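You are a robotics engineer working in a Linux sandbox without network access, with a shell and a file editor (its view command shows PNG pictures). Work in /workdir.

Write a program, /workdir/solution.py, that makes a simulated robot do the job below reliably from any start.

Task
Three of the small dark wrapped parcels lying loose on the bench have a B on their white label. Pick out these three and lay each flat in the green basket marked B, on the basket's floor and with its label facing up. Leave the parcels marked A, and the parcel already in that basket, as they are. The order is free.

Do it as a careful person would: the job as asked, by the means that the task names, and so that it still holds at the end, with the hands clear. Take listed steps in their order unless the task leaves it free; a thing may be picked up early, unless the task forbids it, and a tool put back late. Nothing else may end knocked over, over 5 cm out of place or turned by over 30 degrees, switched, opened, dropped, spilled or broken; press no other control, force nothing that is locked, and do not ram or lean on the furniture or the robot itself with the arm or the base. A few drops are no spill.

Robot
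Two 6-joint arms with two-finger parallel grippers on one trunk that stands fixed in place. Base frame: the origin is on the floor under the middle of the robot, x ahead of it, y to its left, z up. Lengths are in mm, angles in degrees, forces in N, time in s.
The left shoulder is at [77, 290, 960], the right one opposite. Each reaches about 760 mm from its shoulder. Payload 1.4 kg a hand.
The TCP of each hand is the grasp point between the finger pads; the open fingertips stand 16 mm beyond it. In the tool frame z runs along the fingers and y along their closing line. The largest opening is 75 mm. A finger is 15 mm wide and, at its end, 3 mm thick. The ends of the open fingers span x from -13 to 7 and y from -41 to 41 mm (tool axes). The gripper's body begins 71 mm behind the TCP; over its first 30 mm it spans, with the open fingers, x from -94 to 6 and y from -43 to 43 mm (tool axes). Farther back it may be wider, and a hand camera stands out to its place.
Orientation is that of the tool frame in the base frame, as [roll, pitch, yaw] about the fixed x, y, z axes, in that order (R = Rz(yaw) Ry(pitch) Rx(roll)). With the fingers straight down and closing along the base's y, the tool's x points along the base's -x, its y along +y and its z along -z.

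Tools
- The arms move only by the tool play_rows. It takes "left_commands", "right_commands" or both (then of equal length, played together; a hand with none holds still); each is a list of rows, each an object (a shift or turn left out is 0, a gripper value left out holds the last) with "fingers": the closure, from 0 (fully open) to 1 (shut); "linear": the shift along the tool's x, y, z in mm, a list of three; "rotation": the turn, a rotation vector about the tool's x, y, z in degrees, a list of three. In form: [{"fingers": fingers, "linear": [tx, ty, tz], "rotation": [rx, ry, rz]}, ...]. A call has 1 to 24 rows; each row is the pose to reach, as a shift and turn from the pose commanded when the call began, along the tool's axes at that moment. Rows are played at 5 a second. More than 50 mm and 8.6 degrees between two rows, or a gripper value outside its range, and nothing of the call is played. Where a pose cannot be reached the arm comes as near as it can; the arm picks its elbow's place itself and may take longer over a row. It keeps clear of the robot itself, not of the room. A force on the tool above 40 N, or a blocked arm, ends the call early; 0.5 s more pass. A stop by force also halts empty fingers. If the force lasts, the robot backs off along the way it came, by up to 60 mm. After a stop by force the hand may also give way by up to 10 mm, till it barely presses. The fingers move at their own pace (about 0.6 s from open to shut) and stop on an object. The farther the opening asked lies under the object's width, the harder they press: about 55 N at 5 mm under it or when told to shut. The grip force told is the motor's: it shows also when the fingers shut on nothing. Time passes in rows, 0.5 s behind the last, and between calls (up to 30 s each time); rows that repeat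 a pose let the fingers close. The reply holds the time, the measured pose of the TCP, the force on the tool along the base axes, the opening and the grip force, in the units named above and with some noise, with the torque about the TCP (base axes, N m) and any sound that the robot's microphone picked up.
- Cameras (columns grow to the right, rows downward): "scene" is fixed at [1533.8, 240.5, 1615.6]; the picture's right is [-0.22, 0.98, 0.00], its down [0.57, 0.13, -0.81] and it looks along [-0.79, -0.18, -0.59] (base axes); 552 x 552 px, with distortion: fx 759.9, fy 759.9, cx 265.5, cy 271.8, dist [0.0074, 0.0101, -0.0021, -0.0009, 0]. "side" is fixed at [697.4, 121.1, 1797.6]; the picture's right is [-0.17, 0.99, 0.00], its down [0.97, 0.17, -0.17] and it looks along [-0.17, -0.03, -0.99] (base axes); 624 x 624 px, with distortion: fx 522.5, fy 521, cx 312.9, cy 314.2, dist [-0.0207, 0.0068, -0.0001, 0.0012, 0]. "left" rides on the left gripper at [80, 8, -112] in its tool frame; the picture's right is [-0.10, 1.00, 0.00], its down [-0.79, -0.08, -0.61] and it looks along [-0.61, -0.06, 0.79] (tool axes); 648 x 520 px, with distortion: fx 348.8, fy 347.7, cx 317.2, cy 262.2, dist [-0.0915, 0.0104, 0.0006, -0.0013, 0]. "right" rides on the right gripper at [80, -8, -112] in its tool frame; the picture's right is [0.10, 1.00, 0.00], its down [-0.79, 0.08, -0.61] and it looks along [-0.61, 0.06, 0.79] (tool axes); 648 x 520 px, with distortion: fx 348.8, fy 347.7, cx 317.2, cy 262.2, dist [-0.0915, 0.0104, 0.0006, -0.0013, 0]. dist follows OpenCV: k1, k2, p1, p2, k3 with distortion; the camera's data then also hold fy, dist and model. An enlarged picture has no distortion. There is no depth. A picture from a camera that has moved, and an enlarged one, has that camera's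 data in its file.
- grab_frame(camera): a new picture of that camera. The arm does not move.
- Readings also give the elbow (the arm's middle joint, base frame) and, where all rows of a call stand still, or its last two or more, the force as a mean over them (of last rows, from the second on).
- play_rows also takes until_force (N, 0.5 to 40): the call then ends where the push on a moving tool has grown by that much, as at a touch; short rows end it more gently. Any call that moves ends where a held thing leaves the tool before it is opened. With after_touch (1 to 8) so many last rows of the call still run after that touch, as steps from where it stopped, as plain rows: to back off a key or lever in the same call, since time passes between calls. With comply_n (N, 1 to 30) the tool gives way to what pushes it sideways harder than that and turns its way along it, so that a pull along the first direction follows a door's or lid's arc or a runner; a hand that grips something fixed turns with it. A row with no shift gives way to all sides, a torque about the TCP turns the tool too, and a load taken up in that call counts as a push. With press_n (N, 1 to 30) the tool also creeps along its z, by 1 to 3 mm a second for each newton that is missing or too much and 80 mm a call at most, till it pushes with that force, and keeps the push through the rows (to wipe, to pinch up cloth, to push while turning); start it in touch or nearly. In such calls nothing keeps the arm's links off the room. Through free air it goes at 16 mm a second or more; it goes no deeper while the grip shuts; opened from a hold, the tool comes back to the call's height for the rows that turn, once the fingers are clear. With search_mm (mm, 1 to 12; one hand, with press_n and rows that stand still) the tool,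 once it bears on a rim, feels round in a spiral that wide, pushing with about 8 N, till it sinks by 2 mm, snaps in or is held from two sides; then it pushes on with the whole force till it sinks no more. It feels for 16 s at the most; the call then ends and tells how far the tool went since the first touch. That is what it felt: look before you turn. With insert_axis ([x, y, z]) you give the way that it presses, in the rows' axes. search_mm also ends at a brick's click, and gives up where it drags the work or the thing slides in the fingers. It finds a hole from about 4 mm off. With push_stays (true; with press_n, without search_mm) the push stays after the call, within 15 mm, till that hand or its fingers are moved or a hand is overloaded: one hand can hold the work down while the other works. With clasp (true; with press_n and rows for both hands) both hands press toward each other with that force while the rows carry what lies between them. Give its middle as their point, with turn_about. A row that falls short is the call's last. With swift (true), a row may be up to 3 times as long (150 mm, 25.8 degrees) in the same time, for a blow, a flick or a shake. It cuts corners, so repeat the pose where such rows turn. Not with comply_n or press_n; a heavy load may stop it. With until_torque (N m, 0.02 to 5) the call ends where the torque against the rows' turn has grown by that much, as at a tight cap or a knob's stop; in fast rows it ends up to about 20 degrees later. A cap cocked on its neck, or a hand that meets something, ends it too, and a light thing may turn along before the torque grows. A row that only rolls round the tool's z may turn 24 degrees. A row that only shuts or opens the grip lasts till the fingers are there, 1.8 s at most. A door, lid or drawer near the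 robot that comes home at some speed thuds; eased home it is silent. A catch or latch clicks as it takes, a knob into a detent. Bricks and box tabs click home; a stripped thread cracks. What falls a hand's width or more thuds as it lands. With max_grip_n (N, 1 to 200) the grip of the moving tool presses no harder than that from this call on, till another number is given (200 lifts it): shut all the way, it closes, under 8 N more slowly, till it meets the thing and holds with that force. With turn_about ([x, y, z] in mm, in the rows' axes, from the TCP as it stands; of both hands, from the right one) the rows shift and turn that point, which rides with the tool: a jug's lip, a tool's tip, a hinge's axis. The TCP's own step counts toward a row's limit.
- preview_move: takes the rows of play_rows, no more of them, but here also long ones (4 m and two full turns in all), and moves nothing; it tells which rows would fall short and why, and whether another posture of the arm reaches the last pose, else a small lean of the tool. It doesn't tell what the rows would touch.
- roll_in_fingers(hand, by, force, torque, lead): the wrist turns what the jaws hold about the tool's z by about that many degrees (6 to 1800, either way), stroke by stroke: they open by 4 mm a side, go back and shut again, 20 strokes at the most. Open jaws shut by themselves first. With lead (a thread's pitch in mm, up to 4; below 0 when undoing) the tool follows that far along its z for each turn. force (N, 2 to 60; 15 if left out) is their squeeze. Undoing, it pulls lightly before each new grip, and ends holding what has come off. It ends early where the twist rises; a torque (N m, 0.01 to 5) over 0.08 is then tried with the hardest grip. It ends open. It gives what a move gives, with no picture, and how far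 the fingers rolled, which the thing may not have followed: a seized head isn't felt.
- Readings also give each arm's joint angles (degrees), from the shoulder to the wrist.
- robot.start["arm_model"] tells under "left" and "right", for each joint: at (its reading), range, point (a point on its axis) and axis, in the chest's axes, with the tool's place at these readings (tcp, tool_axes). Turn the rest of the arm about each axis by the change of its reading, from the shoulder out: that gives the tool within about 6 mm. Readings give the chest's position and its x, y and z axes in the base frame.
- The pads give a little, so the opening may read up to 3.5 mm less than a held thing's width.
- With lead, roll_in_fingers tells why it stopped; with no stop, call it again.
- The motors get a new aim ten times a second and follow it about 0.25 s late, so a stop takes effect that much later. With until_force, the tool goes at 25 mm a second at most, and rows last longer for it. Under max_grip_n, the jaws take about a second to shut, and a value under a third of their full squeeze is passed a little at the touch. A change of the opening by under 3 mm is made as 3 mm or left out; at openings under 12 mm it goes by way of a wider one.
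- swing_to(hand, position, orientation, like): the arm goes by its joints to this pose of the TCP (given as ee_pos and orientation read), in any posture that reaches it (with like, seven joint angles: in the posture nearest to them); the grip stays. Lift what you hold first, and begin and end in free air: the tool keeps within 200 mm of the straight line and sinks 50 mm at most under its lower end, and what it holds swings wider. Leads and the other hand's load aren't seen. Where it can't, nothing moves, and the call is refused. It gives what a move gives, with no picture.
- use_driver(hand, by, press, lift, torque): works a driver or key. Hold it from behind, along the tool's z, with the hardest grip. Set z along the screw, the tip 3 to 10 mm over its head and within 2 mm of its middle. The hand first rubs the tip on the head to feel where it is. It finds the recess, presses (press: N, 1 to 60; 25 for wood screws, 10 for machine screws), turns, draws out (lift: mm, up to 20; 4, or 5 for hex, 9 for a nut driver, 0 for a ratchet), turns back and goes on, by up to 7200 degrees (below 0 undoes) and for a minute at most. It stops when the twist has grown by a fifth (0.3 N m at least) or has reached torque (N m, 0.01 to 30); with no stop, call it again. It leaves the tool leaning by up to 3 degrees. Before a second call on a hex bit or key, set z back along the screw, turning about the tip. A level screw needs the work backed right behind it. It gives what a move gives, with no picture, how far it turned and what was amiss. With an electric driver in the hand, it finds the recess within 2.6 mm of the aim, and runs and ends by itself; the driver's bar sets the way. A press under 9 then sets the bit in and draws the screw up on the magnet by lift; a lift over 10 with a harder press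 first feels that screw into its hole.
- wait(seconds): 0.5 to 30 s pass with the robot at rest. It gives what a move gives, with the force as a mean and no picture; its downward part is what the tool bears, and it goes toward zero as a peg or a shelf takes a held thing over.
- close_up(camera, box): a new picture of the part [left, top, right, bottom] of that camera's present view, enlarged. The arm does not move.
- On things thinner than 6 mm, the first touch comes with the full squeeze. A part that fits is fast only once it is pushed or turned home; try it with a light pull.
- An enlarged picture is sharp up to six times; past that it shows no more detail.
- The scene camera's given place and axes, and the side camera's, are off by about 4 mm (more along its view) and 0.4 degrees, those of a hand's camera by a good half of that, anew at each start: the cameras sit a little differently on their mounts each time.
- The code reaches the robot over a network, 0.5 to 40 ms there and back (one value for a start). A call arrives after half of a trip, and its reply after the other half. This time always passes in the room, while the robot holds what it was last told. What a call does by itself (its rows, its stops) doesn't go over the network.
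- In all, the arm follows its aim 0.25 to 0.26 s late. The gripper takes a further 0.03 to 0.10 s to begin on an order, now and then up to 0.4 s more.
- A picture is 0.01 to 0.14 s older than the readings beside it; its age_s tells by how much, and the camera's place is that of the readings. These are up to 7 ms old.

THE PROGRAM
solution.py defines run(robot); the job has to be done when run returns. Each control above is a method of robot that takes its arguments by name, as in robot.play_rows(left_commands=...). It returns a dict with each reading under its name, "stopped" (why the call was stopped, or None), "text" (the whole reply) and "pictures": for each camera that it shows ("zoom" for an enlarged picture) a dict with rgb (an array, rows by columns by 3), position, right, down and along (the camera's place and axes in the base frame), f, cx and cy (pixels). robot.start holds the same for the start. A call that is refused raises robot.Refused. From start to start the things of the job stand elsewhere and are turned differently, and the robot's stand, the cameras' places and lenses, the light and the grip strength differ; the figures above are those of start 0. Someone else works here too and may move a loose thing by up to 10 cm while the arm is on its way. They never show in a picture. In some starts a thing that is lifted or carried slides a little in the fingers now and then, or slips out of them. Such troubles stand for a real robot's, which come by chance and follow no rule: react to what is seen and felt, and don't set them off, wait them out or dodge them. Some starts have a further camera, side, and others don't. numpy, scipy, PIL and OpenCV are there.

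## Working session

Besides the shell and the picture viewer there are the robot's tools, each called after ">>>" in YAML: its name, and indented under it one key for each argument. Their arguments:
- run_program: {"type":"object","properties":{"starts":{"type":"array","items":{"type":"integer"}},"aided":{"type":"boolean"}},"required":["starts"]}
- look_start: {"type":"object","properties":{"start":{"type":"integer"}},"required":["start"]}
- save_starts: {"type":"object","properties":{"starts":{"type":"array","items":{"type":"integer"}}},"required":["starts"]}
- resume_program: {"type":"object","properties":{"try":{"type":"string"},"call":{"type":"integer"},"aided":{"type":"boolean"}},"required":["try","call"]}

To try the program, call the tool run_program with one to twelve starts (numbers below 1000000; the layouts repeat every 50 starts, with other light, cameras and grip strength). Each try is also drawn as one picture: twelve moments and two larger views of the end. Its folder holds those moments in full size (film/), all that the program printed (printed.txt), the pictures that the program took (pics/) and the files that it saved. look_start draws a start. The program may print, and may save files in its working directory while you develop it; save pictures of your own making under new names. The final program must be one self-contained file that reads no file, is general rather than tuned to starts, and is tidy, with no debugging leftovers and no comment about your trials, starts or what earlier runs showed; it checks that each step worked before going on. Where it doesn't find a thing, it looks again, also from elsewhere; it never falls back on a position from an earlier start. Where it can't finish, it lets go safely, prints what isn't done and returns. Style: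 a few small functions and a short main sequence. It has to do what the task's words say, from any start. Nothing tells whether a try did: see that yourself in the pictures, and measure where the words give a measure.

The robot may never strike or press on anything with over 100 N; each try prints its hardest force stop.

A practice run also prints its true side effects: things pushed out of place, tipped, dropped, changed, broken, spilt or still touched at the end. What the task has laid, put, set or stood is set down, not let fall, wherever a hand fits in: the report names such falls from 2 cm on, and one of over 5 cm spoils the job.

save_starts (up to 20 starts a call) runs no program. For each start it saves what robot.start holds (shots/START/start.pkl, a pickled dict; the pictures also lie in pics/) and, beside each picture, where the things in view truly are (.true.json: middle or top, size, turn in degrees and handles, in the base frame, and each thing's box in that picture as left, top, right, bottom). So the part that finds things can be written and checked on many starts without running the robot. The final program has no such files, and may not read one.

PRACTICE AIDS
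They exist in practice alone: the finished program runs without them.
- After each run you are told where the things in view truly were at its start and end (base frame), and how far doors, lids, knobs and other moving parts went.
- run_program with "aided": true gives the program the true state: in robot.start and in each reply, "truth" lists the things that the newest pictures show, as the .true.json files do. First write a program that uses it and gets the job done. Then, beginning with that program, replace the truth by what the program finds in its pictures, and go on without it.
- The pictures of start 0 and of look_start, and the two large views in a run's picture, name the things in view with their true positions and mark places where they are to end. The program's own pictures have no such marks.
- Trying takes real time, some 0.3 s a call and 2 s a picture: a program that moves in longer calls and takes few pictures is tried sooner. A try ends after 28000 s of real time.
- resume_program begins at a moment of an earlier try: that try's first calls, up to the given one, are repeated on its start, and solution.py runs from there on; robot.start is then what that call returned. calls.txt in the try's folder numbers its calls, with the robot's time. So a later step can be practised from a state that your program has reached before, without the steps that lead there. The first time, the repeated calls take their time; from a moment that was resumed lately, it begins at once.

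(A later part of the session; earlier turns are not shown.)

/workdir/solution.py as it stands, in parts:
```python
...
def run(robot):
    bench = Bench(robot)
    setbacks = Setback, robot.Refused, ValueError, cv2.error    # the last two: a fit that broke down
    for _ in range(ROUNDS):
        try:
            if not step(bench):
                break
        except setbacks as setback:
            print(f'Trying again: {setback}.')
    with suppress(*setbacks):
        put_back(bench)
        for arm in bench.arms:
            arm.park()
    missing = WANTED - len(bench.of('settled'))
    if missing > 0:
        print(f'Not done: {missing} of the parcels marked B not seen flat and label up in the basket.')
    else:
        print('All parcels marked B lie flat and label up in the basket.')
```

View /workdir/dev/ends_032.png

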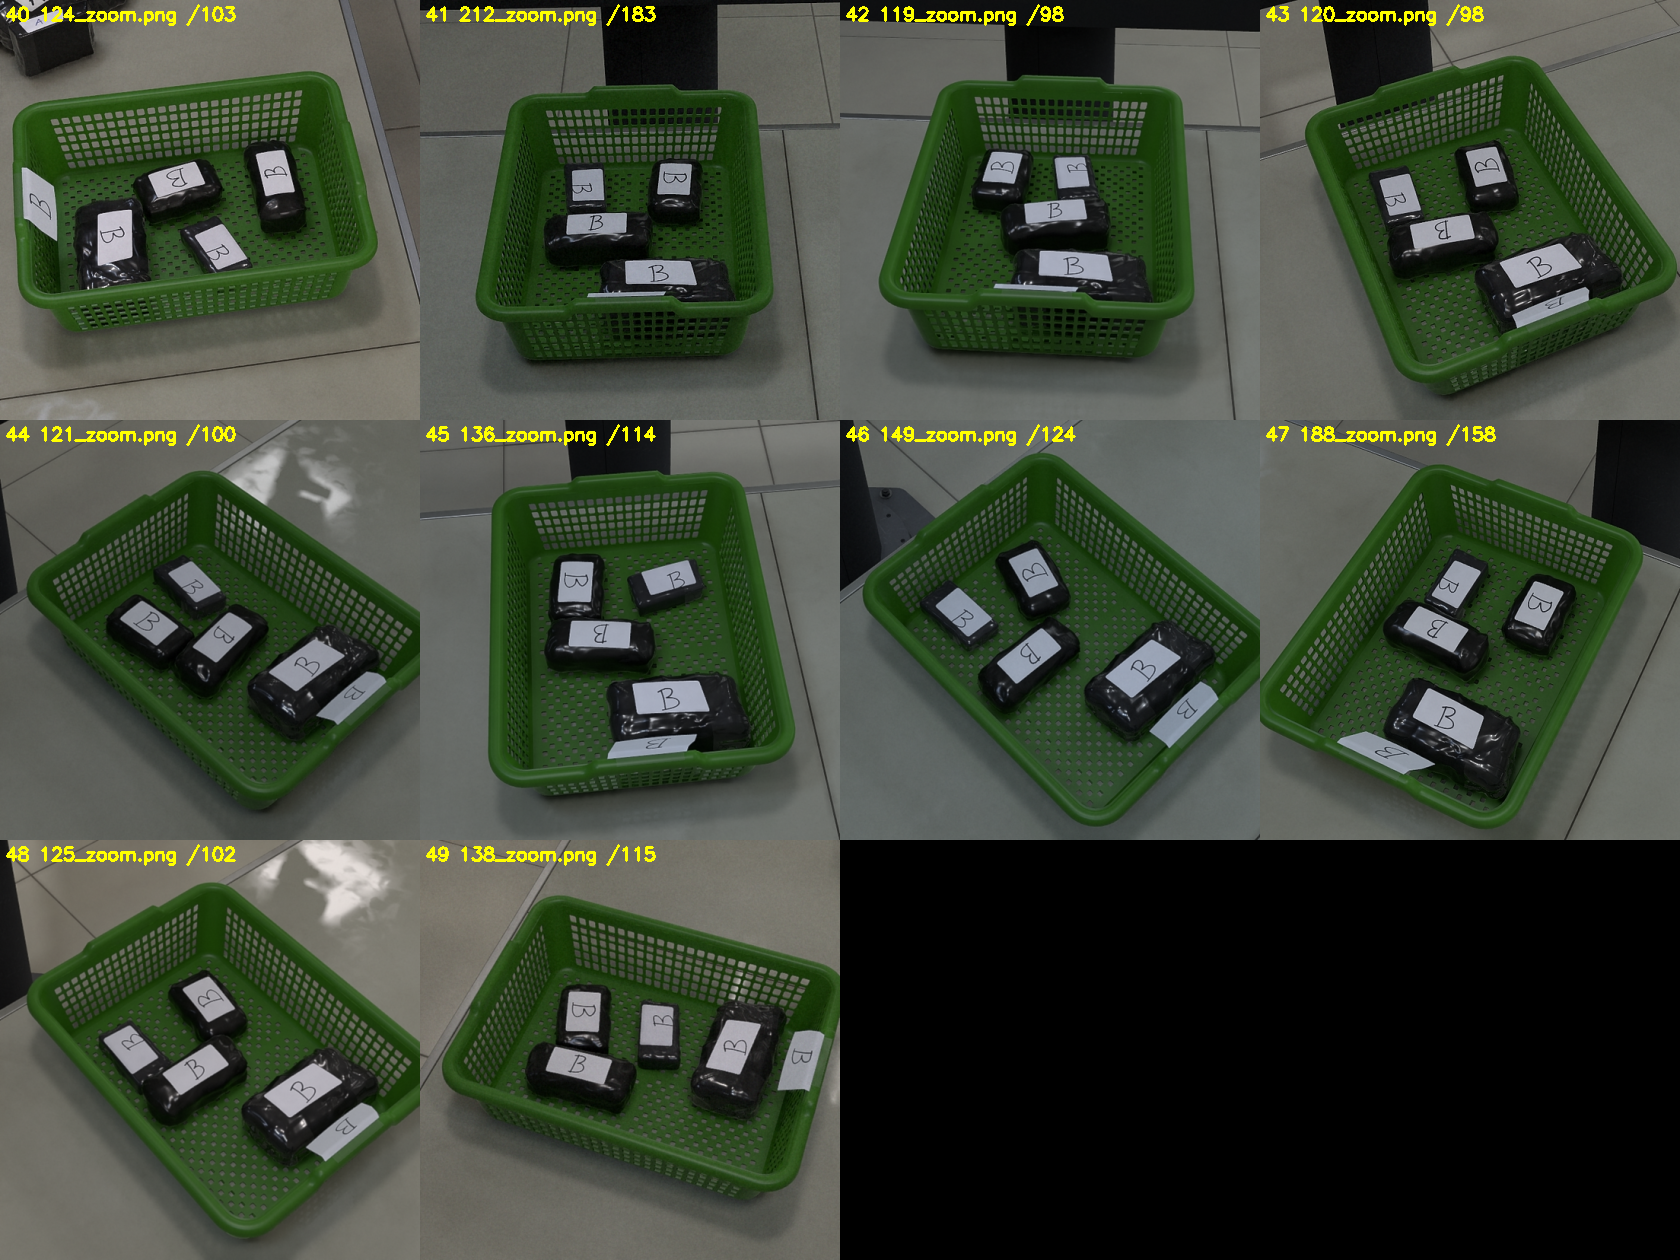

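View /workdir/runs/032_start47/film.png

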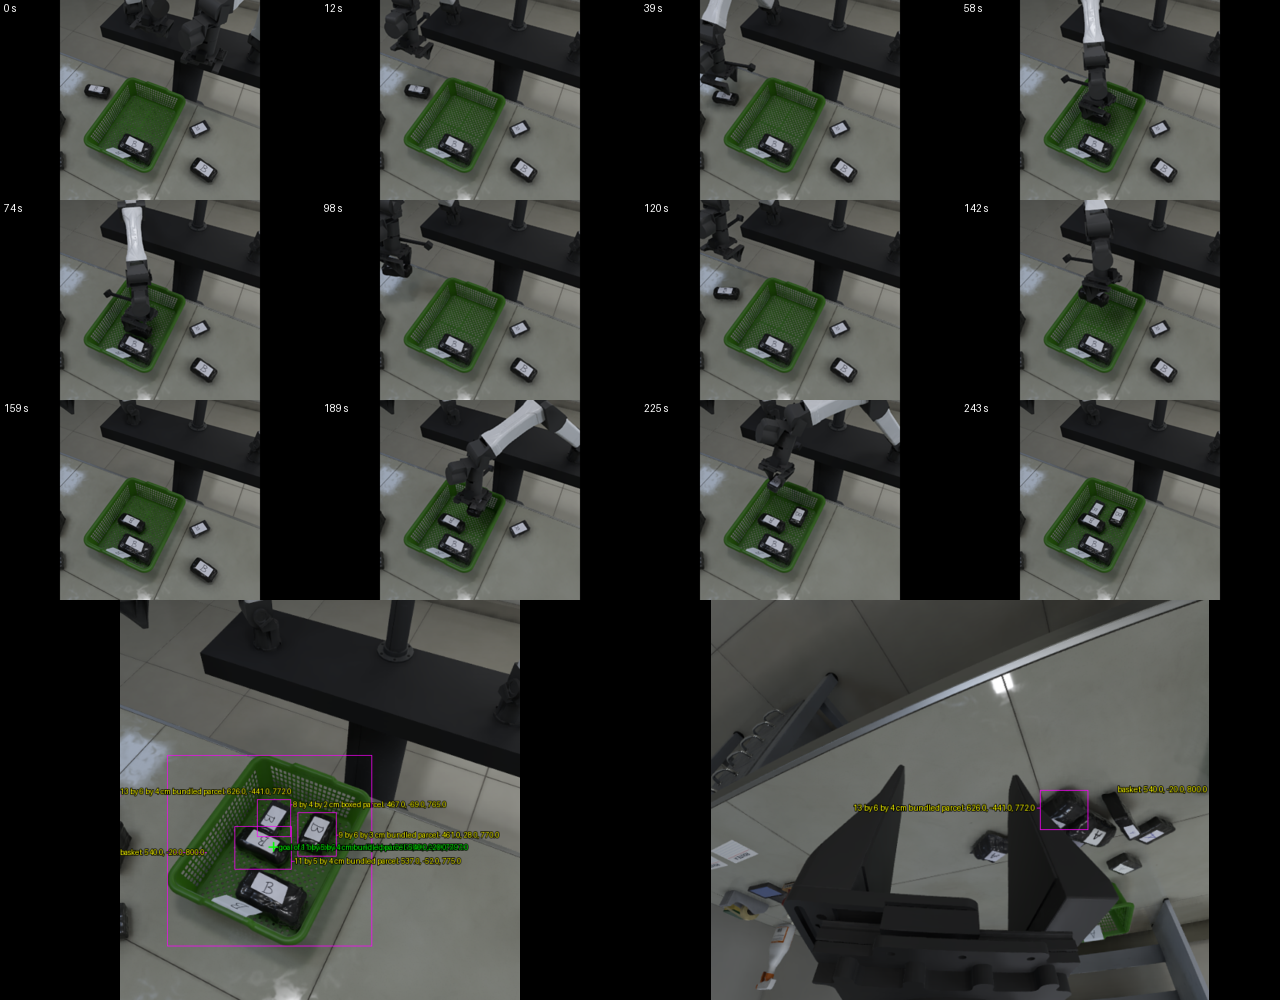

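View /workdir/runs/032_start41/film.png

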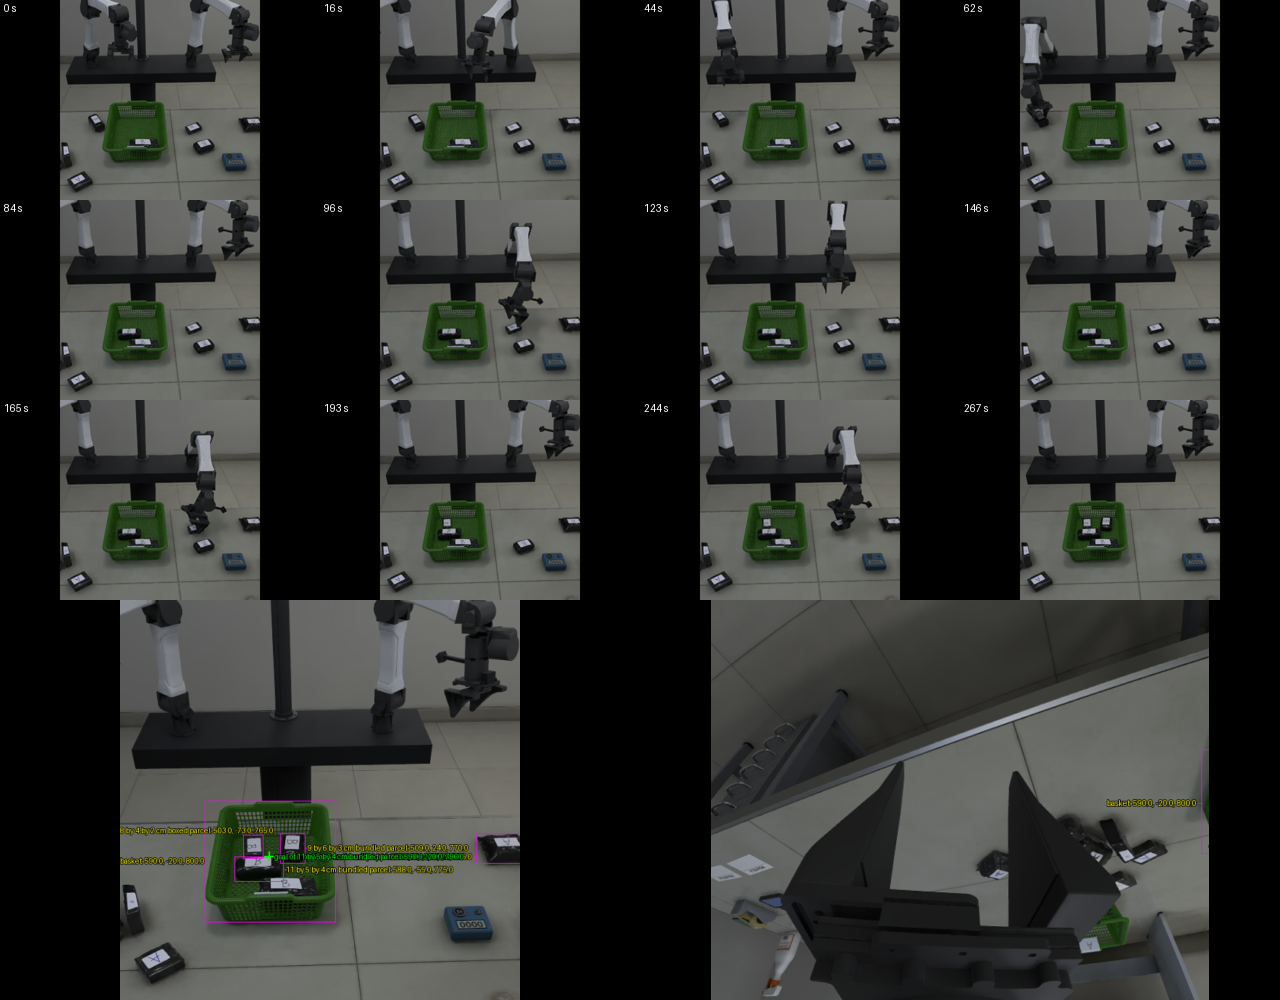

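```bash
cd /workdir && md5sum solution.py runs/031_start30/solution.py runs/032_start49/solution.py && for d in runs/031_start* runs/032_start*; do echo "${d##*start}: $(grep Trying $d/printed.txt | sed 's/Trying again: //' | sort | uniq -c | tr -s ' ' | tr '\n' ';')"; done; grep -nE "open\(|pickle|truth|imwrite|imread|np\.load" solution.py
```

```text
c3f3aba88e747d0faede6661f37a4295  solution.py
c3f3aba88e747d0faede6661f37a4295  runs/031_start30/solution.py
c3f3aba88e747d0faede6661f37a4295  runs/032_start49/solution.py
30:  1 the parcel slipped out.;
31:  1 a parcel is not where it was.; 1 the fingers did not come to rest on the parcel.;
32:  2 a parcel is not where it was.;
33: 
34:  1 a parcel is not where it was.;
35:  2 a parcel is not where it was.; 2 the fingers did not come to rest on the parcel.;
36:  1 the parcel slipped out.;
37: 
38:  3 the parcel slipped out.;
39:  2 the parcel slipped out.;
40: 
41:  1 a parcel is not where it was.; 1 the parcel is not under the hand.; 2 the parcel slipped out.;
42: 
43: 
44: 
45:  1 a parcel is not where it was.; 1 the parcel is not under the hand.;
46:  1 a parcel is not where it was.; 1 the parcel is not under the hand.;
47:  1 the parcel does not get all the way down.;
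48: 
49: 
```

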